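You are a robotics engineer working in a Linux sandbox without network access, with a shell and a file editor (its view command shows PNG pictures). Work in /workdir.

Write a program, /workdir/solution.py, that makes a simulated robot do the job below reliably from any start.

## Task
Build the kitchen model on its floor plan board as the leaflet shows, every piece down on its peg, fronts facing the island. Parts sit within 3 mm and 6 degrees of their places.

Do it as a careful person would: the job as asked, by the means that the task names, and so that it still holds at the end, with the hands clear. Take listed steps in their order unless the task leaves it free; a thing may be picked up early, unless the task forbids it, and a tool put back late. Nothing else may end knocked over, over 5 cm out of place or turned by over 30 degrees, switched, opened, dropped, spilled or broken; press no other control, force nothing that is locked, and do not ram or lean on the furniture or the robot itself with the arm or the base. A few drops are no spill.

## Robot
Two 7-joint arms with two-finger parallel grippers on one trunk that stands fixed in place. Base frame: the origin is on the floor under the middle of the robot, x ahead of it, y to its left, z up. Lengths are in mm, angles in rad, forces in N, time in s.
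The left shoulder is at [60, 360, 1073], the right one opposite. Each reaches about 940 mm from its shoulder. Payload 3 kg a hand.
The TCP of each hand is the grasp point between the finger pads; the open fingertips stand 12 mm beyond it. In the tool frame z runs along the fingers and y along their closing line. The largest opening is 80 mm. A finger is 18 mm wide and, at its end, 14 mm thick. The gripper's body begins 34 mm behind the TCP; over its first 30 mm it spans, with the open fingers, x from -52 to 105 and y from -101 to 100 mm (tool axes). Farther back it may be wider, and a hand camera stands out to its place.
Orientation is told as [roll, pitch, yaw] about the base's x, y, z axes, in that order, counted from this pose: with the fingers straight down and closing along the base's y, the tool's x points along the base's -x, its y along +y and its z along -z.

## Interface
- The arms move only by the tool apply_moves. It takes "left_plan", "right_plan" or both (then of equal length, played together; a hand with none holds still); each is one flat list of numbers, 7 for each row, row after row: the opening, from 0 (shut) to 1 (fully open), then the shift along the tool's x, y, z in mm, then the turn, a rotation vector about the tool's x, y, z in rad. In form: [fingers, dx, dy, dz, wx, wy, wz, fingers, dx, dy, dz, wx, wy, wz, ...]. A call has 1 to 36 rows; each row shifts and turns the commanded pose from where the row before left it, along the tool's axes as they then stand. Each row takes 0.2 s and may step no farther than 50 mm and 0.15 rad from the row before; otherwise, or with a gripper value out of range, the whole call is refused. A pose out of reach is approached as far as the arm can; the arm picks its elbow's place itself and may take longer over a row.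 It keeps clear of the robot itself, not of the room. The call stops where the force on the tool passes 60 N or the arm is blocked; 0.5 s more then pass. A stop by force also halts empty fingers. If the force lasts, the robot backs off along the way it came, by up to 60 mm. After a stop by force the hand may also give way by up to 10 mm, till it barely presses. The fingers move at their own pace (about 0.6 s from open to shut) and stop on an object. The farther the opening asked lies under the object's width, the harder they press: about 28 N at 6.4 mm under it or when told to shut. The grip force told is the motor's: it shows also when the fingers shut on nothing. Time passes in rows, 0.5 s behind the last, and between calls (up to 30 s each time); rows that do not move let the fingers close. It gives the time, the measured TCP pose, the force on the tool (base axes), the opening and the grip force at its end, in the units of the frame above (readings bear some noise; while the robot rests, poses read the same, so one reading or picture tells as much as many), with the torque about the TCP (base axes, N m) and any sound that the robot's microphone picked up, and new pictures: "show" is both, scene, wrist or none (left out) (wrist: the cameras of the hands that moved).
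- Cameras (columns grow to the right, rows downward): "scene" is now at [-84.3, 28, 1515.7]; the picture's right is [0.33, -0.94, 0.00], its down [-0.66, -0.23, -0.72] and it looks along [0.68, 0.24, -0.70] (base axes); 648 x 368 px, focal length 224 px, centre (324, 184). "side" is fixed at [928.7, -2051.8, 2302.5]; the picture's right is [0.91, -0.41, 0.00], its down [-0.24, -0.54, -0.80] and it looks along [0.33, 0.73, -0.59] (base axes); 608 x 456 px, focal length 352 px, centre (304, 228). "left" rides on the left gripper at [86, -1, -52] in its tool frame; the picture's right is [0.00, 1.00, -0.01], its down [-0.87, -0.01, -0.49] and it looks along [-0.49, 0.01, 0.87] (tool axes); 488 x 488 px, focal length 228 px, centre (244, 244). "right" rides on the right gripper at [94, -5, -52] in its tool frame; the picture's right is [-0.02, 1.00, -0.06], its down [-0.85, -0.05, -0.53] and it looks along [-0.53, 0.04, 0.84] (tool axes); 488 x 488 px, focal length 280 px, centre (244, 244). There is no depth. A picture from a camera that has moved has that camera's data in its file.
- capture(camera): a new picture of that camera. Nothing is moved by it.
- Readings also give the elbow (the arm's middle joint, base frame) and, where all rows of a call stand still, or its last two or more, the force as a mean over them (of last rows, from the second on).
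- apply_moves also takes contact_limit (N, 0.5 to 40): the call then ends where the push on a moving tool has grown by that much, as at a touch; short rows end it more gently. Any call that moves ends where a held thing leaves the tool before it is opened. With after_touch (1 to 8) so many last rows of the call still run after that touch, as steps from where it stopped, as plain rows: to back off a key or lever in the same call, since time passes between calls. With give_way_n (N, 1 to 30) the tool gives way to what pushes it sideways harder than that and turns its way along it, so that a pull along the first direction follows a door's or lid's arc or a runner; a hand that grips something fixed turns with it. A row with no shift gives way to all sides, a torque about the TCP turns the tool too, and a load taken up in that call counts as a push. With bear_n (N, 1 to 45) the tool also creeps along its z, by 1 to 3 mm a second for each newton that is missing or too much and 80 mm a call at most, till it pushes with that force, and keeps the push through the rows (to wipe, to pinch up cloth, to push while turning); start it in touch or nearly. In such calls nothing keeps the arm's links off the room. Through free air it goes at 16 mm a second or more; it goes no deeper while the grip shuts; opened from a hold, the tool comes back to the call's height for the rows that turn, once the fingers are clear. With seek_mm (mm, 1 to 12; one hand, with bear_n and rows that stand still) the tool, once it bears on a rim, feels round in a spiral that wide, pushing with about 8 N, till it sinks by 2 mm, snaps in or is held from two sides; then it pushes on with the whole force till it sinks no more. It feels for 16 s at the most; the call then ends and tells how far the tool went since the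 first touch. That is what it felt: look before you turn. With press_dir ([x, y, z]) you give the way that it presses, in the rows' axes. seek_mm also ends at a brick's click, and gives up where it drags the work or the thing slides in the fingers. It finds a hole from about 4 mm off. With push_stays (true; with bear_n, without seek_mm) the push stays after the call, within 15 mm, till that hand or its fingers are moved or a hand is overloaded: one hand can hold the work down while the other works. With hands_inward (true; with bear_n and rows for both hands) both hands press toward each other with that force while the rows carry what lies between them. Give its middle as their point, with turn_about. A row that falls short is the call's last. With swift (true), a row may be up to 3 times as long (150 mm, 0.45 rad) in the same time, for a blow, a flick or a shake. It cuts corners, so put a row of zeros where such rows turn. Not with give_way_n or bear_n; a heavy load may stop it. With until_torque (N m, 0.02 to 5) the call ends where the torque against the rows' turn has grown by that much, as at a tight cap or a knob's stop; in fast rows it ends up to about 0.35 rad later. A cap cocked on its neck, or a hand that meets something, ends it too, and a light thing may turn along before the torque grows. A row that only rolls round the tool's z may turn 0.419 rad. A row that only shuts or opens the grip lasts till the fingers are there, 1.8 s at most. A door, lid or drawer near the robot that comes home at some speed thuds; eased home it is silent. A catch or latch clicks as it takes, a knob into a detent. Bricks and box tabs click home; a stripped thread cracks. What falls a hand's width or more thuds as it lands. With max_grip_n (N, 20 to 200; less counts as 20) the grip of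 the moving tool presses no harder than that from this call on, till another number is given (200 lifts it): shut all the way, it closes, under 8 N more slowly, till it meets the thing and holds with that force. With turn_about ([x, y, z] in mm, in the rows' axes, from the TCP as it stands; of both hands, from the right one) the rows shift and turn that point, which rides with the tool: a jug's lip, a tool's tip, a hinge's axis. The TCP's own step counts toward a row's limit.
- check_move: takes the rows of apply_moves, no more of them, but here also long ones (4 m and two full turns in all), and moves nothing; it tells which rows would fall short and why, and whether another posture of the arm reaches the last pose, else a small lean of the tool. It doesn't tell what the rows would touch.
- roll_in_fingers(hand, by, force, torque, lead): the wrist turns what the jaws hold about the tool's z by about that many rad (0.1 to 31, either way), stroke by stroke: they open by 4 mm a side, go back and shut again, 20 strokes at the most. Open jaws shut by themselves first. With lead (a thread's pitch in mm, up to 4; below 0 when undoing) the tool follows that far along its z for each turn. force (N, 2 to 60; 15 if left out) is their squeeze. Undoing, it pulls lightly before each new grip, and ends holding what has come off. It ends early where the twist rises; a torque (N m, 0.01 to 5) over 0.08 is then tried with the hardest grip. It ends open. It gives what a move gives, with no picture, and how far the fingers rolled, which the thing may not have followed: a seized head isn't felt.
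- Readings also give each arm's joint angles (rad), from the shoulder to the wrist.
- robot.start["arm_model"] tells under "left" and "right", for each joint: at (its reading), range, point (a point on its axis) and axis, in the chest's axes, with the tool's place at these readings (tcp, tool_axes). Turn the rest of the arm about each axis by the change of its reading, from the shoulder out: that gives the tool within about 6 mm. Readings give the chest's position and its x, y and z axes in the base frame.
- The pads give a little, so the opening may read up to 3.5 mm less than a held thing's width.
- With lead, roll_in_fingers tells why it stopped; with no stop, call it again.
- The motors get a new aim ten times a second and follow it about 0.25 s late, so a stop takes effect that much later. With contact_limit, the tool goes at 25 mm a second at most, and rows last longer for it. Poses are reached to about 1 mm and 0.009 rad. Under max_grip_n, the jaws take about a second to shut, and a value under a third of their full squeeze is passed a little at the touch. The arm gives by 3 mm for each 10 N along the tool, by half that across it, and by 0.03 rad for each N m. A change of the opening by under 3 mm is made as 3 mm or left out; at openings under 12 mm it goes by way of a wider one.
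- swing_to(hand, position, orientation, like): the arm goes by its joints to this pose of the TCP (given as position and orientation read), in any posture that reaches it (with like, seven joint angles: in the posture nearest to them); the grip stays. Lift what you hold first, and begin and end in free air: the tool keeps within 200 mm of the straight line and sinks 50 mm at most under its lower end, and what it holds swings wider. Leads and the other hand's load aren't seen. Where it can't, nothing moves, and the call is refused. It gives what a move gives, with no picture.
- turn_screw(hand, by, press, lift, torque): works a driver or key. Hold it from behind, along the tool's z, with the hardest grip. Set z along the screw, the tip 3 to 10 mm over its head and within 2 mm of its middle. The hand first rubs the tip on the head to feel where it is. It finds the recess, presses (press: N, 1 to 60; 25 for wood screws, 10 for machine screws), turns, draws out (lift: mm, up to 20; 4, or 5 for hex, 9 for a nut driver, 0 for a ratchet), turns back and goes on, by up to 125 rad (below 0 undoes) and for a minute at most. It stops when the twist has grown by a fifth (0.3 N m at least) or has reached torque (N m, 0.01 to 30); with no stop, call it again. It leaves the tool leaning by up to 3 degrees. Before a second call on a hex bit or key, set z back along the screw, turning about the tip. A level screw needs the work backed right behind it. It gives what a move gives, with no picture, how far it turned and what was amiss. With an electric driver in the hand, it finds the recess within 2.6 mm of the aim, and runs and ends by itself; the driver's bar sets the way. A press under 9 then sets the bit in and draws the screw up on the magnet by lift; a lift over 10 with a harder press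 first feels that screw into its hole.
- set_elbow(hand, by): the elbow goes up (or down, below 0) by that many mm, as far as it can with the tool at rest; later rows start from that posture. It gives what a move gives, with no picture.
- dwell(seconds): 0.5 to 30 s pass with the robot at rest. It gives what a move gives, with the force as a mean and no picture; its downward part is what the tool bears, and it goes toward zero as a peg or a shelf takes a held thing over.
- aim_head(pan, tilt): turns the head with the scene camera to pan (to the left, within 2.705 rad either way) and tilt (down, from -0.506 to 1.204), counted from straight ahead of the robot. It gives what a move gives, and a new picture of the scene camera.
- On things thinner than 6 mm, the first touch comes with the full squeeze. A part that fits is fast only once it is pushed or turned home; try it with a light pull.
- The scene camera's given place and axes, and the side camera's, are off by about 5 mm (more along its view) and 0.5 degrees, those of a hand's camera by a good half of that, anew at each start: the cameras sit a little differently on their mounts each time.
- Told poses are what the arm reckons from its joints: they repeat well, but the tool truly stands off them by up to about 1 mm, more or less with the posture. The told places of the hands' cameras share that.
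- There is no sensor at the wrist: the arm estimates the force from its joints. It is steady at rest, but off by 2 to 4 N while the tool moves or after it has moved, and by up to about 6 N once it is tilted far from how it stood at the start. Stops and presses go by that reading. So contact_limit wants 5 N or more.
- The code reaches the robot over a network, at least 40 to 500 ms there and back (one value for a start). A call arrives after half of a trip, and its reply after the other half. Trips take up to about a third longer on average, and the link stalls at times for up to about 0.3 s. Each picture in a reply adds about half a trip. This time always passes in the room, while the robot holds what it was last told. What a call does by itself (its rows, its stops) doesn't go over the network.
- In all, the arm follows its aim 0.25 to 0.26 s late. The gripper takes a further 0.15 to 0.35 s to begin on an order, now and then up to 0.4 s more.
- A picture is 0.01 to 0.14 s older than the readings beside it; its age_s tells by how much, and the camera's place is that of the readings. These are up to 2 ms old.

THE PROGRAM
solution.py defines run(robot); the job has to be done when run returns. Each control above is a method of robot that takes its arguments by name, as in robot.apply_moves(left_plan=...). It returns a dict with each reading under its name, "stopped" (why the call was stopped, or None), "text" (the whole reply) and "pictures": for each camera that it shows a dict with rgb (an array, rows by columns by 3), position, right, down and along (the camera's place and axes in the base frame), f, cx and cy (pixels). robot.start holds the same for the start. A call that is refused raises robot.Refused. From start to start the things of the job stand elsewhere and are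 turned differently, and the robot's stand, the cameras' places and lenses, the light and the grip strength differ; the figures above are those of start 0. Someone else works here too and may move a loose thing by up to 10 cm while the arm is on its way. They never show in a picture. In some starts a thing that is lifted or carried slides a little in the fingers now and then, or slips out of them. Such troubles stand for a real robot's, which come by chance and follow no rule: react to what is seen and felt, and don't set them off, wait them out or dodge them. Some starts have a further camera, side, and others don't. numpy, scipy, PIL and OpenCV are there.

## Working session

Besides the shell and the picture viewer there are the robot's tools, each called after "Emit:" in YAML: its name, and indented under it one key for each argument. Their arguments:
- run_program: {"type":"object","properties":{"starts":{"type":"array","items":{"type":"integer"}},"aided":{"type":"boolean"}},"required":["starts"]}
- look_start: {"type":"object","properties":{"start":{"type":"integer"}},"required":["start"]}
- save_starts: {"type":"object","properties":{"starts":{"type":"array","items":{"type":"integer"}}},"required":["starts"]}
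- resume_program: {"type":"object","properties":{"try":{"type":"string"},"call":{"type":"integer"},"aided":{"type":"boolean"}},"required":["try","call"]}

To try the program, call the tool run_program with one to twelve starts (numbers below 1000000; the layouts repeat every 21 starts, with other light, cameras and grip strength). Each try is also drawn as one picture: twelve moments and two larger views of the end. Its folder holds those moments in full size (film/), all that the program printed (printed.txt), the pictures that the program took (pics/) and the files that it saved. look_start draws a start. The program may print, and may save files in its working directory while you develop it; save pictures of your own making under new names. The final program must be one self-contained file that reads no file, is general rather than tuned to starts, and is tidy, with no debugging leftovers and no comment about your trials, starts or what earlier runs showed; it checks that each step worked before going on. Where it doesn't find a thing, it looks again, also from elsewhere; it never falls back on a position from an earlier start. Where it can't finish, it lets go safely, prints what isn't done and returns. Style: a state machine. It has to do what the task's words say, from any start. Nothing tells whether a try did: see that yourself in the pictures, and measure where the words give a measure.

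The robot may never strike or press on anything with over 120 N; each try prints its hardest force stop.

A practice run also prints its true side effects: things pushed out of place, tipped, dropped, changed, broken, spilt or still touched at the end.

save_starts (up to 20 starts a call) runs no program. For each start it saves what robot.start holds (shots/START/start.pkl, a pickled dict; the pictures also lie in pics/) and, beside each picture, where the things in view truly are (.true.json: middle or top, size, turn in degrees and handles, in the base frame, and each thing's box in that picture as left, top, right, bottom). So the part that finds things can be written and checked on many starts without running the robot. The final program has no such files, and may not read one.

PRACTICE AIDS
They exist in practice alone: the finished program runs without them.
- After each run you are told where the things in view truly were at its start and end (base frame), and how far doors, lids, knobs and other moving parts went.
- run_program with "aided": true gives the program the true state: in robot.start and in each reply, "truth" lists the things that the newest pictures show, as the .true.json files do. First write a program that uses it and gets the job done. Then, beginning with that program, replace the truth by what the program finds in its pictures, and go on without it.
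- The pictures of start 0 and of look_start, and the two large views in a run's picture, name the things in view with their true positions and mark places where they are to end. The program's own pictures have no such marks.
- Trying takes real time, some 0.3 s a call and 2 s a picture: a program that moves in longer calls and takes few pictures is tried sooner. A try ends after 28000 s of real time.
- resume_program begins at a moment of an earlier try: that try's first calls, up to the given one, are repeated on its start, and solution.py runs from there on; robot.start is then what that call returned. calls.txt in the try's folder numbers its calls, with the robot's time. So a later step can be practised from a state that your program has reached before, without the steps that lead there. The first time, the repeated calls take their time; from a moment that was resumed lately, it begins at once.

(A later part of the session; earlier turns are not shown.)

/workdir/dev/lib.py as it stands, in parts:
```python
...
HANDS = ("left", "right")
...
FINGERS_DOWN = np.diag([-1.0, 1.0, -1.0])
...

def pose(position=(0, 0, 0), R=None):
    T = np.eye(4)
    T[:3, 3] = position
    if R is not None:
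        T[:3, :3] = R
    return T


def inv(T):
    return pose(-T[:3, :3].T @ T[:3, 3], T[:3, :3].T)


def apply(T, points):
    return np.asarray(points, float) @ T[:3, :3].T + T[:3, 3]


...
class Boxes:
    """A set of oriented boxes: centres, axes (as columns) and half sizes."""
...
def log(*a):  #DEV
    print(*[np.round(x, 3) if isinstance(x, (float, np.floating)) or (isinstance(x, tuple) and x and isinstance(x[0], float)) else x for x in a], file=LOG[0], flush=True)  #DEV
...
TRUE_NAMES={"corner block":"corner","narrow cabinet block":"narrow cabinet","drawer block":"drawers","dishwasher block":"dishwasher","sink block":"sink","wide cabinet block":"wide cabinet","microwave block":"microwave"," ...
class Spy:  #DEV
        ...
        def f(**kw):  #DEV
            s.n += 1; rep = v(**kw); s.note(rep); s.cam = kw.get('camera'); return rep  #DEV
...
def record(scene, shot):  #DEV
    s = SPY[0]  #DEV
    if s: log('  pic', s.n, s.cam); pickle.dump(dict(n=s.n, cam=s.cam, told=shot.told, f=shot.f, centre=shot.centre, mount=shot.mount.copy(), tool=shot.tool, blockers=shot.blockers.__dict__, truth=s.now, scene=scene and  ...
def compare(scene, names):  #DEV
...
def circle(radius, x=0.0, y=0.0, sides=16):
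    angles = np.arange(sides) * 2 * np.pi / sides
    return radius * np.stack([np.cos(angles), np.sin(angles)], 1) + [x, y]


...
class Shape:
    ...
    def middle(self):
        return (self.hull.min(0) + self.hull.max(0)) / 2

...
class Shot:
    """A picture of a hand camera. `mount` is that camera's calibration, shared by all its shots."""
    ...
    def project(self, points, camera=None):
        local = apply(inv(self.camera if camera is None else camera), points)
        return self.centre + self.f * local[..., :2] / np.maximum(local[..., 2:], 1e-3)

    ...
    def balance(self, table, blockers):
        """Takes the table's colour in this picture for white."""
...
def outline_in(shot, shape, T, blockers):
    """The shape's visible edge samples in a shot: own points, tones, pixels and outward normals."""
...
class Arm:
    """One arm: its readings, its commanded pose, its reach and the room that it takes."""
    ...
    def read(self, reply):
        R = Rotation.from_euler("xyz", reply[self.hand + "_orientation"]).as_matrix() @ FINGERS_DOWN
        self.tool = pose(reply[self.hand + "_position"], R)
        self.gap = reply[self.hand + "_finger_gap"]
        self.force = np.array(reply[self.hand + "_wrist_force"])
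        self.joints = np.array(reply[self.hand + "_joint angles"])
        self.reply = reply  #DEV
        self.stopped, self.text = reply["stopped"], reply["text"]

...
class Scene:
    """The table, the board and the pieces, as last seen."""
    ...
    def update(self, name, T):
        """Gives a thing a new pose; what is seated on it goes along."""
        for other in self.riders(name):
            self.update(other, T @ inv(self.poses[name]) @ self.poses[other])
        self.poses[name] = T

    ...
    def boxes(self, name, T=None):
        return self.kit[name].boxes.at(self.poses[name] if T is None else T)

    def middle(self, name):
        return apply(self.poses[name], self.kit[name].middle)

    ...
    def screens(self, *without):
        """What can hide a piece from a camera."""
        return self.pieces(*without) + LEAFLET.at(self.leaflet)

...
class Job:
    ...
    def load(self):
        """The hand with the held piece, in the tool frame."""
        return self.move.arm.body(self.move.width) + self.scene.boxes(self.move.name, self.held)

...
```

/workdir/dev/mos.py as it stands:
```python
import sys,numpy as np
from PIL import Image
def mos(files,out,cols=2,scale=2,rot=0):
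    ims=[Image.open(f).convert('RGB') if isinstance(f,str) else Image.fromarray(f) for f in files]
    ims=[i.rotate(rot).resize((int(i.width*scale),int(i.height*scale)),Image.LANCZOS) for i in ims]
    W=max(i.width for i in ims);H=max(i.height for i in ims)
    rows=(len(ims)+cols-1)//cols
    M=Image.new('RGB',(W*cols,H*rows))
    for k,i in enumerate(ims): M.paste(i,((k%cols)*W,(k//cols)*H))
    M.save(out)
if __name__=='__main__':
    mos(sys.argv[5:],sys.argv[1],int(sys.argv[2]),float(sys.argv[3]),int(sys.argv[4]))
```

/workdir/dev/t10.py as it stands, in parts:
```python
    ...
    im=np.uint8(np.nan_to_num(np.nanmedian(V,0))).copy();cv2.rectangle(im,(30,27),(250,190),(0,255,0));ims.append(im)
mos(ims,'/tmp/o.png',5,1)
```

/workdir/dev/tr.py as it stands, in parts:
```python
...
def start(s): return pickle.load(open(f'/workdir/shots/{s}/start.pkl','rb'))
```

Emit:
run_program:
  starts: [17,16,6]
  aided: true

```text
start 17: the program ran to its end; ended at 2392 s after 1754 calls; force stops 0; side effects: none; picture: runs/012_start17/film.png
truly, at the start (base frame, mm): floor plan board middle [528.0, 21.0, 743.0], turned -84.0 degrees; corner block middle [363.0, -263.0, 752.0], turned 1.0 degrees; narrow cabinet block middle [388.0, 18.0, 752.0], turned 37.0 degrees; drawer block middle [591.0, -360.0, 752.0], turned -139.0 degrees; dishwasher block middle [403.0, -217.0, 752.0], turned 110.0 degrees; sink block middle [441.0, -371.0, 752.0], turned 175.0 degrees; wide cabinet block middle [395.0, -137.0, 752.0], turned -165.0 degrees; microwave block middle [452.0, 297.0, 781.0], turned 38.0 degrees; fridge block middle [797.0, 288.0, 781.0], turned 43.0 degrees; oven block middle [777.0, 380.0, 781.0], turned 167.0 degrees; pantry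 block middle [737.0, 57.0, 781.0], turned 176.0 degrees; cupboard wall block middle [729.0, 187.0, 781.0], turned -54.0 degrees; island block middle [559.0, 348.0, 751.0], turned 132.0 degrees; model island slab middle [589.0, -236.0, 738.0], turned -64.0 degrees; hob block middle [507.0, -292.0, 734.0], turned -136.0 degrees; model bowl piece middle [413.0, -308.0, 737.0], turned 156.0 degrees
truly, at the end (base frame, mm): floor plan board middle [529.0, 21.0, 743.0], turned -84.0 degrees; corner block middle [583.0, 127.0, 763.0], turned 96.0 degrees; narrow cabinet block middle [586.0, 93.0, 763.0], turned -85.0 degrees; drawer block middle [589.0, 62.0, 763.0], turned -84.0 degrees; dishwasher block middle [554.0, 125.0, 763.0], turned 6.0 degrees; sink block middle [518.0, 122.0, 763.0], turned 6.0 degrees; wide cabinet block middle [471.0, 117.0, 763.0], turned 6.0 degrees; microwave block middle [592.0, 35.0, 793.0], turned -84.0 degrees; fridge block middle [596.0, -5.0, 793.0], turned -84.0 degrees; oven block middle [600.0, -46.0, 793.0], turned -85.0 degrees; pantry block middle [602.0, -76.0, 793.0], turned -85.0 degrees; cupboard wall block middle [602.0, 97.0, 793.0], turned -84.0 degrees; island block middle [514.0, 8.0, 762.0], turned 95.0 degrees; model island slab middle [491.0, 256.0, 738.0], turned -150.0 degrees; hob block middle [494.0, -171.0, 734.0], turned -180.0 degrees; model bowl piece middle [485.0, 266.0, 748.0], turned 53.0 degrees
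search: the left arm was stopped (stopped in row 13 (left hand): the arm was blocked (forearm on something outside); the commanded pose is now the measured one)
choose: the island isn't to be seen
choose: the island isn't to be seen
choose: no hand can get the island to its peg
choose: no hand can get the island to its peg
choose: no hand can get the island to its peg
choose: no hand can get the island to its peg
choose: no hand can get the island to its peg
choose: no hand can get the island to its peg
choose: no hand can get the island to its peg
Not on their pegs: island, slab, bowl, hob, left stool, right stool

start 16: the program ran to its end; ended at 6890 s after 4986 calls; force stops 0; side effects: none; picture: runs/012_start16/film.png
truly, at the start (base frame, mm): floor plan board middle [656.0, 121.0, 759.0], turned -88.0 degrees; corner block middle [689.0, 437.0, 767.0], turned -61.0 degrees; narrow cabinet block middle [533.0, 506.0, 767.0], turned -86.0 degrees; drawer block middle [566.0, 423.0, 767.0], turned -54.0 degrees; dishwasher block middle [777.0, -172.0, 767.0], turned 123.0 degrees; sink block middle [624.0, 532.0, 767.0], turned -130.0 degrees; wide cabinet block middle [502.0, -247.0, 767.0], turned 45.0 degrees; microwave block middle [888.0, 331.0, 796.0], turned 116.0 degrees; fridge block middle [502.0, 439.0, 796.0], turned -73.0 degrees; oven block middle [512.0, 226.0, 796.0], turned 148.0 degrees; pantry block middle [557.0, 319.0, 796.0], turned -172.0 degrees; cupboard wall block middle [506.0, 353.0, 796.0], turned 61.0 degrees; island block middle [508.0, -60.0, 766.0], turned 166.0 degrees; model island slab middle [702.0, -68.0, 753.0], turned -31.0 degrees; hob block middle [711.0, -243.0, 750.0], turned -12.0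 degrees; model bowl piece middle [658.0, -239.0, 753.0], turned -72.0 degrees
truly, at the end (base frame, mm): floor plan board middle [657.0, 129.0, 759.0], turned -86.0 degrees; corner block middle [713.0, 232.0, 778.0], turned -86.0 degrees; narrow cabinet block middle [715.0, 198.0, 778.0], turned -87.0 degrees; drawer block middle [717.0, 167.0, 778.0], turned -86.0 degrees; dishwasher block middle [685.0, 231.0, 778.0], turned 4.0 degrees; sink block middle [650.0, 228.0, 778.0], turned 4.0 degrees; wide cabinet block middle [603.0, 225.0, 778.0], turned 4.0 degrees; microwave block middle [720.0, 140.0, 807.0], turned -86.0 degrees; fridge block middle [722.0, 102.0, 807.0], turned -86.0 degrees; oven block middle [732.0, 1.0, 796.0], turned 94.0 degrees; pantry block middle [737.0, -35.0, 763.0], turned 94.0 degrees; cupboard wall block middle [731.0, 202.0, 807.0], turned -86.0 degrees; island block middle [642.0, 117.0, 777.0], turned -86.0 degrees; model island slab middle [638.0, 117.0, 798.0], turned -87.0 degrees; hob block middle [667.0, -51.0, 750.0], turned 180.0 degrees; model bowl piece middle [514.0, 146.0, 753.0], turned -163.0 degrees
carry: the left arm was stopped (stopped in row 8 (left hand): the held thing left the tool; the commanded pose is now the measured one)
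seat: the left arm was stopped (it fell short)
choose: no hand can get the narrow cabinet to its peg
seat: the left arm was stopped (it fell short)
carry: the narrow cabinet has slid too far in the fingers
carry: the left arm was stopped (it fell short)
carry: the left arm was stopped (stopped in row 5 (left hand): the held thing left the tool; the commanded pose is now the measured one)
choose: no hand can get the island to its peg
choose: no hand can get the island to its peg
choose: no hand can get the island to its peg
choose: no hand can get the island to its peg
choose: no hand can get the island to its peg
choose: no hand can get the island to its peg
grasp: the fingers haven't got the island squarely
grasp: the fingers haven't got the island squarely
carry: the left arm was stopped (it fell short)
choose: no hand can get the oven to its peg
choose: the oven isn't to be seen
choose: the oven isn't to be seen
choose: the oven isn't to be seen
choose: the oven isn't to be seen
choose: the oven isn't to be seen
grasp: the fingers haven't got the oven squarely
grasp: the right arm was stopped (stopped in row 7 (right hand): the force on the tool changed by as much as was asked; the commanded pose now lies on the row's line, as far along as the tool got)
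choose: the oven isn't to be seen
grasp: the left arm was stopped (stopped in row 7 (left hand): the force on the tool changed by as much as was asked; the commanded pose now lies on the row's line, as far along as the tool got)
Not on their pegs: oven, pantry, island, slab, bowl, hob, left stool, right stool

start 6: the program ran to its end; ended at 782 s after 509 calls; force stops 1, the hardest at 60 N; side effects: none; picture: runs/012_start6/film.png
truly, at the start (base frame, mm): floor plan board middle [520.0, 83.0, 746.0], turned -91.0 degrees; corner block middle [337.0, -279.0, 756.0], turned 14.0 degrees; narrow cabinet block middle [458.0, -167.0, 756.0], turned -177.0 degrees; drawer block middle [385.0, 554.0, 756.0], turned 70.0 degrees; dishwasher block middle [549.0, -289.0, 756.0], turned 48.0 degrees; sink block middle [361.0, 430.0, 756.0], turned 157.0 degrees; wide cabinet block middle [352.0, -114.0, 756.0], turned -13.0 degrees; microwave block middle [507.0, 529.0, 789.0], turned 171.0 degrees; fridge block middle [778.0, 289.0, 789.0], turned -96.0 degrees; oven block middle [349.0, 240.0, 789.0], turned -62.0 degrees; pantry block middle [502.0, 324.0, 789.0], turned -58.0 degrees; cupboard wall block middle [611.0, 471.0, 789.0], turned 45.0 degrees; island block middle [449.0, -295.0, 754.0], turned -24.0 degrees; model island slab middle [573.0, -121.0, 739.0], turned 152.0 degrees; hob block middle [363.0, -207.0, 736.0], turned 32.0 degrees; model bowl piece middle [598.0, -197.0, 739.0], turned -20.0 degrees
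truly, at the end (base frame, mm): floor plan board middle [520.0, 83.0, 746.0], turned -91.0 degrees; corner block middle [594.0, 194.0, 768.0], turned -91.0 degrees; narrow cabinet block middle [594.0, 156.0, 768.0], turned -91.0 degrees; drawer block middle [385.0, 554.0, 756.0], turned 70.0 degrees; dishwasher block middle [549.0, -289.0, 756.0], turned 48.0 degrees; sink block middle [361.0, 430.0, 756.0], turned 157.0 degrees; wide cabinet block middle [352.0, -114.0, 756.0], turned -13.0 degrees; microwave block middle [507.0, 529.0, 789.0], turned 171.0 degrees; fridge block middle [778.0, 289.0, 789.0], turned -96.0 degrees; oven block middle [349.0, 240.0, 789.0], turned -62.0 degrees; pantry block middle [502.0, 324.0, 789.0], turned -58.0 degrees; cupboard wall block middle [611.0, 471.0, 789.0], turned 45.0 degrees; island block middle [449.0, -295.0, 754.0], turned -24.0 degrees; model island slab middle [573.0, -121.0, 739.0], turned 152.0 degrees; hob block middle [363.0, -207.0, 736.0], turned 32.0 degrees; model bowl piece middle [598.0, -197.0, 739.0], turned -20.0 degrees
search: the right arm was stopped (stopped in row 11 (left hand): the force on the tool passed its limit at 60 N (the readings are from after the stop); the commanded pose is now the measured one)
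search: the left arm was stopped (it fell short)
reach: the left arm doesn't reach
reach: the left arm doesn't reach
reach: the left arm has no clear way
reach: the left arm has no clear way
reach: the left arm has no clear way
reach: the left arm has no clear way
reach: the left arm has no clear way
reach: the left arm has no clear way
reach: the left arm has no clear way
reach: the left arm has no clear way
reach: the left arm has no clear way
reach: the left arm has no clear way
Not on their pegs: drawers, dishwasher, sink, wide cabinet, wall, microwave, fridge, oven, pantry, island, slab, bowl, hob, left stool, right stool
```

```bash
cd /workdir/runs/012_start17; wc -l log.txt; grep -v -e '^swing' -e '  pic ' -e refit log.txt | sed -n 1,125p | cut -c1-210
```

```text
1937 log.txt
== OVERVIEW t=0.0
overview 0.873 [528.71  19.83 732.58   0.     0.   -84.51] 0.942
== CALIBRATE t=13.3
look 250 6 0.851
look 250 6 0.785
calibrated [   0.95 8776.  ] [527.7   21.03 730.34   0.     0.   -84.35] 0.944 [array([ 0.11, -2.92,  2.9 ,  0.  ,  0.  ,  0.  ]), array([ 0.67,  0.77, -1.3 ,  0.  ,  0.  , -0.  ])]
== SEARCH t=70.4
look 500 23 0.711
  review board 0.925 10191 [-0.2  -0.01  0.    0.    0.    0.03]
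['microwave', 'fridge', 'oven', 'pantry'] [[1.11, 0.58, 0.47, 0.6], [0.2, 0.41, 0.88, 0.51], [0.45, 0.49, 0.47, 0.86], [0.46, 0.93, 0.47, 0.56]]
['wall'] [[0.91, 0.25, 0.23]]
['island'] [[0.91]]
['corner', 'narrow cabinet', 'drawers', 'dishwasher', 'sink', 'wide cabinet'] [[0.58, 0.71, 0.7, 0.47, 0.65, 0.86], [0.38, 0.35, 1.06, 0.67, 0.66, 0.44], [1.11, 0.62, 0.5, 0.25, 0.56, 0.63], [0.52, 1.07, 0.52, 
['slab'] [[0.8]]
['hob'] [[0.85, 0.31]]
['bowl'] [[0.76]]
['left stool', 'right stool'] [[0.83, 0.82], [0.83, 0.82]]
['rest'] [[0.52]]
  certain? microwave [452.23 296.96 730.34   0.     0.    39.38] 1.095 0.827 1.0
  certain? fridge [796.44 288.82 730.34   0.     0.    43.57] 0.875 0.647 0.336
  certain? oven [777.5  380.2  730.34   0.     0.   167.11] 0.862 0.0 0.0
  certain? pantry [737.21  57.25 730.34   0.     0.   177.47] 0.926 0.693 1.0
  certain? wall [734.64 191.26 730.34   0.     0.   -54.17] 0.9 0.0 0.0
  certain? island [559.33 348.38 730.34   0.     0.   132.43] 0.905 0.0 0.0
  certain? corner [ 363.1  -262.71  730.34    0.      0.      1.23] 0.869 0.0 0.0
  certain? narrow cabinet [388.55  18.74 730.34   0.     0.    37.36] 1.056 0.738 1.0
  certain? drawers [ 591.07 -359.67  730.34   -0.     -0.   -138.64] 1.105 0.821 1.0
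  certain? dishwasher [ 402.92 -216.32  730.34    0.      0.    110.09] 1.06 0.876 1.0
  certain? sink [ 441.17 -370.9   730.34    0.      0.    174.44] 0.961 0.764 1.0
  certain? wide cabinet [ 394.41 -136.59  730.34   -0.     -0.   -164.99] 0.938 0.669 0.53
  certain? slab [ 588.81 -235.73  730.34    0.      0.    -64.37] 0.799 0.0 0.0
  certain? hob [ 506.75 -291.92  730.34    0.      0.     44.08] 0.835 0.0 0.0
  certain? bowl [ 412.56 -307.63  730.34    0.      0.     -2.68] 0.759 0.0 0.0
  certain? left stool [576.09 438.27 730.34   0.     0.    12.22] 0.838 0.0 0.0
  certain? right stool [612.81 403.42 730.34   0.     0.    12.22] 0.823 0.0 0.0
found ['microwave', 'fridge', 'oven', 'pantry', 'wall', 'island', 'corner', 'narrow cabinet', 'drawers', 'dishwasher', 'sink', 'wide cabinet', 'slab', 'hob', 'bowl', 'left stool', 'right stool', 'rest'] unsure 
look 482 5 0.616
['microwave', 'fridge', 'oven', 'pantry'] [[1.11, 0.58, 0.41, 0.55], [0.22, 0.41, 0.86, 0.51], [0.45, 0.49, 0.4, 0.81], [0.46, 0.93, 0.36, 0.32]]
[] []
[] []
['corner', 'narrow cabinet', 'drawers', 'dishwasher', 'sink', 'wide cabinet'] [[0.62, 0.59, 0.67, 0.66, 0.45, 0.84], [0.4, 0.43, 1.07, 0.59, 0.67, 0.43], [1.09, 0.63, 0.48, 0.5, 0.31, 0.63], [0.52, 1.08, 0.49, 
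[] []
[] []
[] []
[] []
[] []
  certain? microwave [452.23 296.96 730.34   0.     0.    39.38] 1.095 0.827 1.0
  certain? fridge [796.58 288.78 730.34   0.     0.    43.43] 0.866 0.544 1.0
  certain? oven [777.56 380.11 730.34   0.     0.   167.12] 0.854 0.0 0.0
  certain? pantry [737.21  57.25 730.34   0.     0.   177.47] 0.926 0.693 1.0
  certain? corner [ 363.2  -262.76  730.34    0.      0.      1.22] 0.868 0.0 0.0
  certain? narrow cabinet [388.53  18.77 730.34   0.     0.    37.37] 0.873 0.736 1.0
  certain? drawers [ 591.1  -359.65  730.34   -0.     -0.   -138.74] 1.09 0.793 1.0
  certain? dishwasher [ 402.98 -216.35  730.34    0.      0.    110.05] 1.067 0.883 1.0
  certain? sink [ 441.17 -370.91  730.34    0.      0.    174.34] 0.972 0.767 1.0
  certain? wide cabinet [ 394.48 -136.69  730.34   -0.     -0.   -164.86] 1.066 0.768 1.0
found ['microwave', 'fridge', 'oven', 'pantry', 'corner', 'narrow cabinet', 'drawers', 'dishwasher', 'sink', 'wide cabinet'] unsure ['oven'] missing []
look 162 3 0.796
['microwave', 'fridge', 'oven', 'pantry'] [[1.11, 0.4, 0.58, 0.43], [0.22, 0.26, 0.41, 0.84], [0.45, 0.96, 0.49, 0.36], [0.46, 0.21, 0.93, 0.39]]
[] []
[] []
[] []
[] []
[] []
[] []
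[] []
[] []
  certain? microwave [452.23 296.96 730.34   0.     0.    39.38] 1.095 0.827 1.0
  certain? fridge [796.61 288.75 730.34   0.     0.    43.28] 0.824 0.543 1.0
  certain? oven [777.54 380.14 730.34   0.     0.   167.13] 1.011 0.884 1.0
  certain? pantry [737.21  57.25 730.34   0.     0.   177.47] 0.926 0.693 1.0
found ['microwave', 'fridge', 'oven', 'pantry'] unsure [] missing []
  ERR microwave [ 0.2 -0.   0.3] yaw 1.4 tilt 0.0 0
  ERR fridge [-0.4  0.8  0.3] yaw 0.3 tilt 0.0 0
  ERR oven [0.5 0.1 0.3] yaw 0.1 tilt 0.0 0
  ERR pantry [0.2 0.2 0.3] yaw 1.5 tilt 0.0 0
== CHOOSE t=255.7
route corner 0.015 0.204
move corner left tool [ 363.2  -262.76  755.55] [ 0. -0. -1.] 30.199 47.199 grip [ 0.    0.   25.21] to [582.11 127.17 741.67] True 0.0
== REACH t=255.7
sight corner [ 0.13 -0.01  0.    0.    0.   -0.1 ] tool [   0.4    -1.72 -110.85    0.11    0.11    0.21]
  ERR corner [0.3 0.2 0. ] yaw 0.1 tilt 0.0 0
== GRASP t=266.5
sight corner [ 0.13 -0.54  0.    0.    0.   -0.26] tool [ 1.22 -0.85  0.25  0.11  0.11 -0.17]
  ERR corner [ 0.5 -0.3  0. ] yaw -0.2 tilt 0.0 0
closed 30.1 30.199 [-1.4  0.  -0.9]
== CARRY t=276.0
  TRUE moved corner [363.0, -263.0, 752.0] -> [582.0, 127.0, 786.0] 1.0 -> 95.0 tilt 0
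held 0.458 [ 0.04  0.14  0.11  0.01 -0.15 -0.03] 0.766 [ 0.09  0.07  0.73 -0.09  1.06  0.03] [0.55 0.   0.74]
base board [ 0.02 -0.13  0.    0.    0.    0.01] [  0.87 415.  ]
  ERR corner [0.6 0.3 0.4] yaw 0.2 tilt 0.1 0
  ERR board [-0.4  0.2  0.1] yaw -0.3 tilt 0.0 0
  TRUE moved corner [582.0, 127.0, 786.0] -> [582.0, 128.0, 774.0] 95.0 -> 96.0 tilt 0
held 0.457 [ 0.04  0.06  0.11  0.01 -0.14 -0.02] 0.743 [ 0.14  0.02  0.68 -0.07  1.02  0.03] [0.59 0.   0.68]
base board [0.16 0.02 0.   0.   0.   0.03] [  0.84 364.  ]
  ERR corner [ 0.4 -0.4  0.2] yaw -0.3 tilt 0.1 0
  ERR board [-0.3 -0.   0.1] yaw -0.3 tilt 0.0 0
== SEAT t=284.9
press [-0.47 -0.18 -0.08  0.11 -0.06  0.11] [-0.8 -0.7 -0.3] stopped in row 8 (left hand): the force on the tool changed by as much as was asked; the commanded pose now lies on the row's line, as far along as t
tried corner [-0.33 -0.42 -0.  ] 0.075
== RELEASE t=288.3
  TRUE moved corner [582.0, 128.0, 774.0] -> [582.0, 127.0, 763.0] 96.0 -> 96.0 tilt 0
released corner [ 0.08  0.24  0.    0.    0.   -0.07]
  ERR corner [-0.2  0.   0.4] yaw -0.3 tilt 0.0 0
== CHOOSE t=292.8
route narrow cabinet 0.722 0.17
move narrow cabinet right tool [388.53  18.77 769.26] [-0. -0. -1.] 28.312 45.312 grip [ 0.    0.   38.91] to [585.4   93.17 741.67] True 0.0
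== REACH t=292.8
sight narrow cabinet [-0.35 -0.12  0.    0.    0.   -0.25] tool [ -0.23   1.91 -96.04  -0.11  -0.17  -0.21]
  ERR narrow cabinet [0.3 0.5 0. ] yaw 0.1 tilt 0.0 0
== GRASP t=311.2
sight narrow cabinet [-0.35 -0.33  0.    0.    0.   -0.01] tool [ 0.23  1.28  1.36 -0.11 -0.23  0.3 ]
  ERR narrow cabinet [ 0.2 -0.   0. ] yaw 0.1 tilt 0.0 0
closed 27.6 28.312 [-0.4 -0.2 -0.7]
== CARRY t=319.9
  TRUE moved narrow cabinet [388.0, 18.0, 752.0] -> [586.0, 85.0, 817.0] 37.0 -> -84.0 tilt 0
held 0.823 [ 0.02 -0.17  0.02  0.03  0.11 -0.02] 0.841 [ 0.04 -0.17  0.09  0.04  0.48 -0.02] [0.37 0.   0.09]
base board [ 0.21  0.33  0.    0.    0.   -0.03] [  0.91 575.  ]
  ERR narrow cabinet [ 0.5 -0.1  0.4] yaw -0.4 tilt 0.4 0
  ERR board [-0.  -0.2  0.1] yaw -0.3 tilt 0.0 0
  TRUE moved narrow cabinet [586.0, 85.0, 817.0] -> [586.0, 87.0, 776.0] -84.0 -> -84.0 tilt 0
held 0.601 [-0.02  0.1  -0.02  0.02  0.02 -0.  ] 0.741 [-0.38  0.12 -0.03  0.03  0.7  -0.01] [ 0.09  0.   -0.04]
base board [-0.15 -0.16  0.    0.    0.   -0.03] [  0.92 376.  ]
  ERR narrow cabinet [ 0.5 -0.2 -0.2] yaw -0.1 tilt 0.2 0
  ERR board [-0.2  0.   0.1] yaw -0.3 tilt 0.0 0
```

```bash
cd /workdir/dev; cat > sm.py <<'E'
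"""compact summary of a run's log: one line per move"""
import sys,re,glob
def nums(s): return [float(x) for x in re.findall(r'-?\d+\.?\d*(?:e-?\d+)?',s)]
def summary(d,lo=0,hi=1e9):
    t=0;cur='';out=[];pic=0;st=''
    def flush():
        nonlocal cur
        if cur and lo<=t<=hi: out.append(cur)
        cur=''
    for l in open(d+'/log.txt'):
        l=l.rstrip()
        if l.startswith('=='):
            st=l.split()[1];t=nums(l)[0]
            if st in('SEARCH','INSPECT','FINISH','TIP_UP'): flush();cur=f'{t:.0f} {st}'
        elif l.startswith('  pic'): pic=int(l.split()[1])
        elif l.startswith('move '):
            flush();m=re.match(r'move (.*) (left|right) tool',l);cur=f"{t:.0f} #{pic} {m[1]} {m[2][0].upper()}{'' if 'True' in l else '>tbl'}";name=m[1]
        elif l.startswith('tried'): v=nums(l[l.index('['):]);cur+=f' ({v[0]:.1f},{v[1]:.1f}:{v[3]:.1f})'
        elif l.startswith('TROUBLE'): cur+=f' !!#{pic} '+re.sub(r'the commanded.*|the (left|right) arm |stopped in row','',l[8:])[:110]
        elif l.startswith('doubt'): cur+=f' ?#{pic} '+l[6:]
        elif l.startswith('slid'): cur+=f' ~#{pic}'+re.sub(r' +',' ',l[4:])
        elif l.startswith('found'): cur+=' '+re.sub(r"'",'',l if len(l)<150 else l[l.index('unsure'):])
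        elif l.startswith('look'): cur+=' L'+l.split()[2]
        elif l.startswith('  ERR'):
            v=nums(l[l.index('['):]);n=l[6:l.index('[')-1]
            if max(map(abs,v[:3]))>1.6 or abs(v[3])>3 or abs(v[4]-v[5])>3: cur+=f' E#{pic}[{n[:4]} {v[0]} {v[1]} {v[2]} y{v[3]:.0f} t{v[4]:.0f}/{v[5]:.0f}]'
        elif l.startswith('  TRUE moved'):
            n=l[13:l.index('[')-1];v=nums(l[l.index('['):])
            if not cur or n not in cur.split('(')[0][:32] or st in('REACH','GRASP','SEARCH'): cur+=f' MOVED#{pic}[{n} {v[3]-v[0]:.0f} {v[4]-v[1]:.0f} {v[5]-v[2]:.0f} y{v[7]-v[6]:.0f} t{v[8]:.0f}]'
    flush();return out
if __name__=='__main__':
    for d in sorted(glob.glob('/workdir/runs/'+sys.argv[1])):
        print('#####',d[14:]);print('\n'.join(x[:int(sys.argv[4]) if len(sys.argv)>4 else 330] for x in summary(d,*map(float,sys.argv[2:4]))))
E
python3 sm.py 012_start17 0 1700; python3 sm.py 012_start6 0 600
```

```text
##### 012_start17
 L6 L6
70 SEARCH L23 unsure [fridge, oven, wide cabinet] missing [] L5 unsure [oven] missing [] L3 found [microwave, fridge, oven, pantry] unsure [] missing []
256 #155 corner L (-0.3,-0.4:0.1)
293 #176 narrow cabinet R (-0.1,-0.1:-0.1)
337 #205 drawers R (-0.1,0.2:0.2)
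365 #227 dishwasher R (-0.1,-0.4:-0.1)
392 #249 sink R (-0.2,-0.2:5.2) (1.5,0.0:6.2) MOVED#273[corner 3 0 1 y0 t5] MOVED#273[dishwasher 3 0 2 y0 t6] (-1.5,0.2:-0.0) MOVED#279[corner -2 0 -1 y0 t0] MOVED#279[dishwasher -3 0 -2 y0 t0]
435 SEARCH L8 found [] unsure [] missing []
475 #313 wide cabinet L E#328[boar -1.7 0.6 0.1 y-1 t0/0] (-0.1,0.3:0.2)
504 #333 wall L (-0.2,-0.1:0.1)
528 #354 microwave L (0.6,-0.2:-0.0)
557 #375 fridge L (-0.1,0.3:0.1)
585 #395 oven L (-0.1,0.6:-0.1)
614 #417 pantry L>tbl E#420[pant -0.9 0.2 0.3 y-4 t0/0] E#424[pant -0.9 -0.7 0.3 y-4 t0/0]
639 #438 pantry L (0.3,-0.4:0.1)
667 #459 island L (-0.5,0.5:-0.0)
697 #483 slab R (-0.4,0.2:-0.9)
734 #511 bowl R (0.1,0.2:-0.3)
759 #532 hob L (0.2,-0.4:0.0)
796 #558 left stool L (-0.1,0.1:4.8) (1.6,0.0:2.1)
836 SEARCH L7 found [island, left stool] unsure [island] missing [] L2 found [island] unsure [island] missing [] L2 found [island] unsure [island] missing [] L2 found [island] unsure [island] missing [] E#632[isla 37.3 64.9 1.8 y-0 t180/0]
899 #632 hob L>tbl
937 #655 slab L>tbl
941 SEARCH !!#674 SEARCH was stopped ( 13 (left hand): the arm was blocked (forearm on something outside); 
969 SEARCH L8 found [island] unsure [island] missing [] L2 found [island] unsure [island] missing [] L3 found [island] unsure [island] missing [] L3 found [] unsure [] missing [island] !!#738 CHOOSE the island isn't to be seen
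1061 SEARCH L24 found [] unsure [] missing [island] L24 found [] unsure [] missing [island] L24 found [island] unsure [island] missing [] L2 found [island] unsure [island] missing [] E#981[isla 42.0 18.7 2.3 y1 t90/0]
1348 #981 slab L>tbl
1366 SEARCH L6 found [island] unsure [island] missing [] L2 found [] unsure [] missing [island] L24 found [] unsure [] missing [island] L24 found [] unsure [] missing [island] !!#1161 CHOOSE the island isn't to be seen
##### 012_start6
 L6 L6
77 SEARCH L23 unsure [microwave, oven, sink] missing [] L5 unsure [microwave, oven] missing [] L4 found [microwave, fridge, oven, pantry] unsure [microwave] missing [] !!#171 SEARCH was stopped ( 11 (left hand): the force on the tool passed its limit at 60 N (the readings are from aft
312 SEARCH !!#190 SEARCH was stopped (it fell short)
347 SEARCH L24 found [] unsure [] missing []
442 #268 corner L !!#268 REACH doesn't reach
452 SEARCH L5 found [] unsure [] missing []
481 #289 corner L !!#289 REACH doesn't reach
491 SEARCH L5 found [] unsure [] missing []
522 #314 corner R (-0.1,-0.0:0.2)
555 #336 narrow cabinet R (0.1,0.4:0.2)
585 #358 drawers L>tbl !!#358 REACH has no clear way
```

```bash
cd /workdir/runs/012_start17; awk '/t=796/,/t=899/' log.txt | grep -v -e '^swing' -e '^\[\] ' | sed -n 1,85p | cut -c1-170; grep -n -B8 -A3 'forearm on' log.txt | cut -c1-200
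```

```text
918-== SEARCH t=941.4
919-  pic 662 left
920-  pic 665 left
921-  pic 668 left
922-  pic 671 left
923-  pic 674 left
924-swing left [ 0.79  0.   -0.19  2.3  -0.07  0.69 -0.16] [ 1.14  0.01 -0.54  2.3  -0.07  0.69 -0.16] [0.47 0.  ] t: 962.2
925-swing left [ 0.43  0.    0.16  2.3  -0.08  0.69 -0.16] [ 1.14  0.01 -0.54  2.3  -0.07  0.69 -0.16] [0.37 0.  ] t: 964.1
926:TROUBLE SEARCH the left arm was stopped (stopped in row 13 (left hand): the arm was blocked (forearm on something outside); the commanded pose is now the measured one)
927-== RECOVER t=968.2
928-== SEARCH t=969.0
929-  pic 682 left
```

```bash
cd /workdir/runs/012_start6; grep -n -B6 -A22 'force on the tool passed' log.txt | grep -v -e certain -e refit| cut -c1-200; awk '/t=442/,/t=452/' log.txt | cut -c1-200;  awk '/t=585/,0' log.txt | head -12| cut -c1-200
```

```text
165-found ['microwave', 'fridge', 'oven', 'pantry'] unsure ['microwave'] missing []
166:TROUBLE SEARCH the right arm was stopped (stopped in row 11 (left hand): the force on the tool passed its limit at 60 N (the readings are from after the stop); the commanded pose is now the measur
167-== RECOVER t=312.4
168-== SEARCH t=312.4
169-  pic 176 right
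170-  pic 179 right
171-  pic 182 right
172-swing right [-0.04 -0.7   0.26  2.75 -0.07  1.01 -0.54] [-0.03 -0.67  0.25  2.76 -0.08  1.   -0.53] [0.4 0. ] t: 326.6
173-swing right [ 0.25 -0.65 -0.02  2.75 -0.29  1.03 -0.36] [ 0.24 -0.65 -0.01  2.75 -0.28  1.03 -0.37] [0.28 0.  ] t: 327.9
174-  pic 187 right
175-  pic 190 right
176-TROUBLE SEARCH the left arm was stopped (it fell short)
177-== RECOVER t=346.8
178-== SEARCH t=346.8
179-  pic 197 left
180-  pic 200 left
181-  pic 203 left
182-  pic 206 left
183-  pic 209 left
184-  pic 212 left
185-  pic 215 left
186-  pic 218 left
187-  pic 221 left
188-  pic 224 left
== CHOOSE t=585.1
route drawers 3.311 9.215
move drawers left tool [382.53 546.72 774.94] [ 0.24  0.66 -0.71] 31.857 48.857 grip [-8.28  0.   43.32] to [464.36 145.51 744.36] False 0.0
== REACH t=585.1
no way True [ 300.  340. 1330.] [400.08 549.88 884.64] [-0.11 -0.87  0.09  2.13  0.07  1.89 -0.04]
TROUBLE REACH the left arm has no clear way
== RECOVER t=592.3
== SEARCH t=593.4
  pic 365 left
  pic 368 left
  pic 371 left
  pic 374 left
```

```bash
cd /workdir/dev; cat > rl.py <<'E'
"""load a run's shots"""
from lib import *
import pickle,glob
from PIL import Image
from mos import mos
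class Run:
    def __init__(s,name):
        s.d=sorted(glob.glob('/workdir/runs/'+name))[-1];f=open(s.d+'/shots.pkl','rb');s.start=pickle.load(f);s.m={}
        try:
            while 1: m=pickle.load(f);s.m[m['n']]=m
        except (EOFError,pickle.UnpicklingError): pass
    def scene(s,n):
        m=s.m[n]['scene'];S=Scene(m['table'],m['poses']['board'],m['scale']);S.table=m['table'];S.leaflet=m['leaflet'];S.poses=dict(m['poses']);S.seated=list(m['seated']);return S
    def pic(s,n):
        m=s.m[n];T=m['told']
        return dict(rgb=np.array(Image.open(f"{s.d}/pics/{n:03d}_{m['cam']}.png").convert('RGB')),position=T[:3,3],right=T[:3,0],down=T[:3,1],along=T[:3,2],f=m['f'],cx=m['centre'][0]+.5,cy=m['centre'][1]+.5)
    def shot(s,n):
        m=s.m[n];b=Boxes();b.__dict__.update(m['blockers']);sh=Shot(s.pic(n),m['mount'],m['tool'],b);sh.n=n
        if m['scene']: S=s.scene(n);sh.balance(S.table,S.screens()+S.boxes('board')[:1])
        return sh
    def ns(s,a=0,b=1e9): return [n for n in s.m if a<=n<=b]
    def shots(s,a,b): return [s.shot(n) for n in s.ns(a,b)]
    def truth(s,n): return {TRUE_NAMES.get(t['name'],t['name']):t for t in s.m[n]['truth']}
    def capture(s,camera):
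        n=[n for n in s.m if s.m[n]['cam']==camera][0];p=s.pic(n)
        R=Rotation.from_euler("xyz",s.start[camera+"_orientation"]).as_matrix()@FINGERS_DOWN
        T=pose(s.start[camera+'_position'],R)@inv(s.m[n]['tool']);p['position']=apply(T,p['position'])
        for k in('right','down','along'):p[k]=T[:3,:3]@p[k]
        return dict(pictures={camera:p})
    def arms(s): return [Arm(s,h) for h in HANDS]
def over(shot,items,c=None,half=None,size=360,S=None):
    """items: (shape,T,colour); crop round c"""
    if c is None: p=shot.centre;r=244
    else: p=shot.project(np.array(c,float));r=half*shot.f/apply(inv(shot.camera),c)[2]
    k=size/2/r;M=np.array([[k,0,size/2-k*p[0]],[0,k,size/2-k*p[1]]])
    im=cv2.warpAffine(shot.rgb,M,(size,size),flags=cv2.INTER_CUBIC)
    for shape,T,col,*bl in items:
        for q in outline_in(shot,shape,T,bl[0] if bl else Boxes())[2]: cv2.circle(im,tuple(np.int32(np.round((q-p)*k+size/2)).tolist()),1,col,-1)
    im=im[::-1,::-1].copy();cv2.putText(im,str(getattr(shot,'n','')),(3,14),0,.5,(255,255,0));return im
def show(R,ns,name=None,half=60,size=360,cols=4,draw=True,c=None):
    ims=[]
    for n in ns:
        S=R.scene(n);sh=R.shot(n)
        it=[(S.kit[k],T,(0,255,0) if k==name else (0,160,255),S.screens(k)) for k,T in S.poses.items() if draw and (k==name or draw==2)]
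        ims.append(over(sh,it,c if c is not None else S.middle(name) if name in S.poses else None,half,size))
    mos(ims,'/tmp/o.png',cols,1)
E
cat > seg.sh <<'E'
#!/bin/sh
# seg.sh run t0 t1 : log between times
awk -v a=$2 -v b=$3 '/^==/{split($3,x,"=");t=x[2]+0} t>=a&&t<=b' /workdir/runs/$1/log.txt | grep -v -e '^swing' -e '^\[\] ' | sed 's/  */ /g; s/stopped in row.*changed by as much.*/TOUCH/; s/\[ /[/g; s/ \]/]/g' | cut -c1-${4:-170}
E
sh seg.sh 012_start17 795 840 | head -90
python3 -c "
from rl import *
R=Run('012_start17');print(R.ns(558,610));show(R,R.ns(560,610)[:12],'left stool',45)"
```

```text
== CHOOSE t=795.6
route left stool 1.36 0.973
move left stool left tool [576.05 437.37 767.91] [0.01 0.26 -0.97] 18.874 33.505 grip [-0.23 -0.87 37.57] to [459.91 23.5 741.67] True 0.0
== REACH t=795.6
 pic 563 left
sight left stool [-0.16 -0.68 0. 0. 0. 0.] tool [-28.88 1.37 -97.85 -0.07 -0.13 -0.26]
== GRASP t=805.2
 pic 567 left
sight left stool [-0.41 -0.82 0. 0. 0. 0.] tool [-3.55 0.87 -0.59 -0.04 -0.01 -0.15]
closed 17.4 18.874 [-1.2 0.2 -1.3]
== CARRY t=813.8
 pic 573 left
held 0.306 [0.01 -0.14 0.01 0. 0.02 -0.] 0.378 [-11.91 -0.37 10.43 0.02 24.29 -0.01] [2.23 0. 3.36]
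base board [0.55 -0.01 0. 0. 0. -0.01] [0.88 104.]
 ERR board [-1.1 -0.1 0.1] yaw -0.6 tilt 0.0 0
 pic 576 left
held 0.271 [-0. 0.14 -0. -0. -0. 0.] 0.033 [-1.37 -0.33 1.45 0.02 -19.39 -0.] [-13.97 0. 2.49]
base board [-0.35 -0.26 0. 0. 0. 0.06] [0.85 89.]
 presence narrow cabinet 0.525 0.578
 ERR board [-1.4 0.3 0.1] yaw -0.5 tilt 0.0 0
== SEAT t=822.8
press [-1.2 -0.26 -4.62 -0.4 -0.06 0.01] [0.2 0.9 0.5] TOUCH
tried left stool [-0.08 0.08 0.02] 4.775
 pic 580 left
held 0.231 [0.01 0.12 0.01 -0.01 0.01 0.] 0.517 [-3.29 0.45 4.31 -0.03 0.77 0.01] [-2.8 0. 4.18]
base board [0.06 0.05 0. 0. 0. -0.18] [0.89 84.]
 ERR board [-1.3 0. 0.1] yaw -0.7 tilt 0.0 0
press [1.2 -0.05 -2.67 0.03 0.31 0.11] [-1.6 0. 0.1] TOUCH
press [1.04 -0.02 -2.52 0.12 0.08 0.] [-0.2 -0.7 0.1] TOUCH
tried left stool [1.57 0.01 -0.45] 2.134
== RELEASE t=831.8
 pic 586 left
 presence left stool 0.0 0.879
released left stool [-0.17 -2. 0. 0. 0. 0.]
== CHOOSE t=835.7
== SEARCH t=835.7
 pic 590 left
 pic 593 left
 pic 596 left
 pic 599 left
 pic 602 left
 pic 605 left
 pic 614 right
look 500 7 0.8
 review board 0.833 336 [0.12 0.52 0. 0. 0. -0.03]
 refit sink [0.58 0.61] [-0.11 -0.2 -0.07 -0.37 -0.02 0.03]
 review sink 0.581 [0.8 0.1 0. 0. -0. 0.47] [0.8 0.36 0. -0. 0. 0.47]
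 refit wide cabinet [0.96 0.96] [0.06 -0.24 0.02 -0.37 -0.09 -0.06]
 review wide cabinet 0.962 [-1.01 0.87 0. 0. -0. 0.01] [-0.65 0.44 0. -0. -0. 0.09]
 refit island [0. 0.] [0. 0. 0. 0. 0. 0.]
 review island 0.0 [0. 0. 0. 0. 0. 0.] [1.12 0.22 0. 0. -0. -0.05]
 refit slab [0.83 0.88] [-0.03 -0.13 -0.63 -0.57 0.49 -0.07]
 review slab 0.835 [-1.75 -0.65 0. 0. -0. 0.94] False
 refit bowl [0.62 0.64] [-0.71 2.83 -1.25 18.09 2.87 0.]
 review bowl 0.625 [-1.1 -0.98 0. 0. 0. 0.] False
 refit hob [0.81 0.89] [0.13 -0.11 -0.79 -0.34 -0.53 0.]
 review hob 0.814 [-0.72 -1.36 0. 0. 0. 0.07] False
 refit left stool [0. 0.] [0.39 0.14 -1.75 -4.34 -0.2 -0.]
 review left stool 0.0 [-0.02 1.76 0. 0. 0. 0.] [-0.19 -0.24 0. 0. -0. 0.]
['island'] [[0.28]]
['left stool'] [[0.36]]
 refit island [0.28 0.29] [0.58 1.61 -0.33 4.11 0.88 -1.07]
 refit left stool [0.35 0.54] [4.73 7.25 0.59 12.67 -7.95 -4.12]
 certain? island [551.36 74.75 743.56 0. 0. 95.99] 0.26 0.0 0.0
 certain? left stool [447.81 30.94 747.03 84.96 -70.86 -62.87] 0.543 0.0 0.0
found ['island', 'left stool'] unsure ['island'] missing []
 pic 617 right
 pic 620 right
look 500 2 0.504
['island'] [[0.29]]
 refit island [0.29 0.33] [0.24 1.21 0.62 2.01 -1.23 0.8]
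 certain? island [550.97 74.16 784.14 121.17 133.11 0.] 0.286 0.0 0.0
found ['island'] unsure ['island'] missing []
 pic 623 right
 pic 626 right
look 500 2 0.494
['island'] [[0.27]]
 refit island [0.26 0.25] [0.31 1.21 1.29 0.2 -1.23 1.17]
 certain? island [551.09 74.42 784.14 120.7 133.53 0.] 0.256 0.0 0.0
found ['island'] unsure ['island'] missing []
 pic 629 right
 pic 632 right
look 500 2 0.501
['island'] [[0.27]]
 refit island [0.27 0.31] [0.58 0.96 1.09 0.27 -1.57 1.18]
 certain? island [551.27 73.91 784.14 120.76 133.48 0.] 0.273 0.0 0.0
found ['island'] unsure ['island'] missing []
 ERR island [37.3 64.9 1.8] yaw -0.3 tilt 180.0 0
[558, 563, 567, 573, 576, 580, 586, 590, 593, 596, 599, 602, 605]Traceback (most recent call last):
  File "<string>", line 3, in <module>
    R=Run('012_start17');print(R.ns(558,610));show(R,R.ns(560,610)[:12],'left stool',45)
                                              ~~~~^^^^^^^^^^^^^^^^^^^^^^^^^^^^^^^^^^^^^^
  File "/workdir/dev/rl.py", line 43, in show
    S=R.scene(n);sh=R.shot(n)
                    ~~~~~~^^^
  File "/workdir/dev/rl.py", line 18, in shot
    m=s.m[n];b=Boxes();b.__dict__.update(m['blockers']);sh=Shot(s.pic(n),m['mount'],m['tool'],b);sh.n=n
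                                                                ~~~~~^^^
  File "/workdir/dev/rl.py", line 16, in pic
    return dict(rgb=np.array(Image.open(f"{s.d}/pics/{n:03d}_{m['cam']}.png").convert('RGB')),position=T[:3,3],right=T[:3,0],down=T[:3,1],along=T[:3,2],f=m['f'],cx=m['centre'][0]+.5,cy=m['centre'][1]+.5)
                             ~~~~~~~~~~^^^^^^^^^^^^^^^^^^^^^^^^^^^^^^^^^^^^^^
    fp = builtins.open(filename, "rb")
FileNotFoundError: [Errno 2] No such file or directory: '/workdir/runs/012_start17/pics/563_left.png'
```

```bash
cd /workdir/runs; for d in 012_*; do echo $d $(ls $d/pics/*.png | wc -l) $(grep -c '  pic ' $d/log.txt); ls $d; ls $d/pics | sort -n | grep png | tr '\n' ' ' | tail -c 500; echo; done; du -sh 012_*
```

```text
012_start16 1444 1438
calls.txt
film
film.png
log.txt
pics
printed.txt
shots.pkl
solution.py
g 4961_left.png 4964_left.png 4967_left.png 4970_left.png 4973_left.png 4976_left.png 4979_left.png 4982_left.png 4985_left.png 4988_left.png 4991_left.png 4994_left.png 4997_left.png 5000_left.png 5003_left.png 5006_left.png 5009_left.png 5012_left.png 5015_left.png 5018_left.png 5021_left.png 5024_left.png 5027_left.png 5030_left.png 5033_left.png 5036_left.png 5043_right.png 5046_right.png 5049_right.png 5052_right.png 5055_right.png 5058_right.png 5061_right.png 5064_right.png 5069_left.png 
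012_start17 496 490
calls.txt
film
film.png
log.txt
pics
printed.txt
shots.pkl
solution.py
png 1709_right.png 1712_right.png 1715_right.png 1718_right.png 1721_right.png 1727_right.png 1730_right.png 1733_right.png 1736_right.png 1739_right.png 1742_right.png 1745_right.png 1752_left.png 1755_left.png 1758_left.png 1761_left.png 1764_left.png 1767_left.png 1770_left.png 1773_left.png 1776_left.png 1779_left.png 1782_left.png 1785_left.png 1788_left.png 1791_left.png 1801_right.png 1804_right.png 1807_right.png 1810_right.png 1813_right.png 1816_right.png 1819_right.png 1822_right.png 
012_start6 148 142
calls.txt
film
film.png
log.txt
pics
printed.txt
shots.pkl
solution.py
t.png 430_left.png 433_left.png 436_left.png 440_left.png 443_left.png 447_left.png 450_left.png 453_left.png 457_left.png 460_left.png 463_left.png 466_left.png 469_left.png 473_left.png 477_left.png 480_left.png 483_left.png 486_left.png 490_left.png 493_left.png 496_left.png 499_left.png 502_left.png 507_left.png 510_left.png 513_left.png 516_left.png 519_left.png 523_left.png 526_left.png 529_left.png 532_left.png 535_left.png 540_left.png 545_left.png 548_left.png 551_left.png 554_left.png 
504M	012_start16
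161M	012_start17
51M	012_start6
```

```bash
cd /workdir/dev; python3 - <<'E'
s=open('rl.py').read()
s=s.replace("        except (EOFError,pickle.UnpicklingError): pass\n","        except (EOFError,pickle.UnpicklingError): pass\n        fs=sorted((f for f in glob.glob(s.d+'/pics/*.png') if not f.split('/')[-1].startswith('000_')),key=lambda f:int(f.split('/')[-1].split('_')[0]));s.f=dict(zip(s.m,fs[2:]))\n")
s=s.replace('''Image.open(f"{s.d}/pics/{n:03d}_{m['cam']}.png")''','Image.open(s.f[n])')
open('rl.py','w').write(s)
E
python3 -c "
from rl import *
R=Run('012_start17');show(R,R.ns(560,610)[:12],'left stool',45)"
```

```text
(no output)
```

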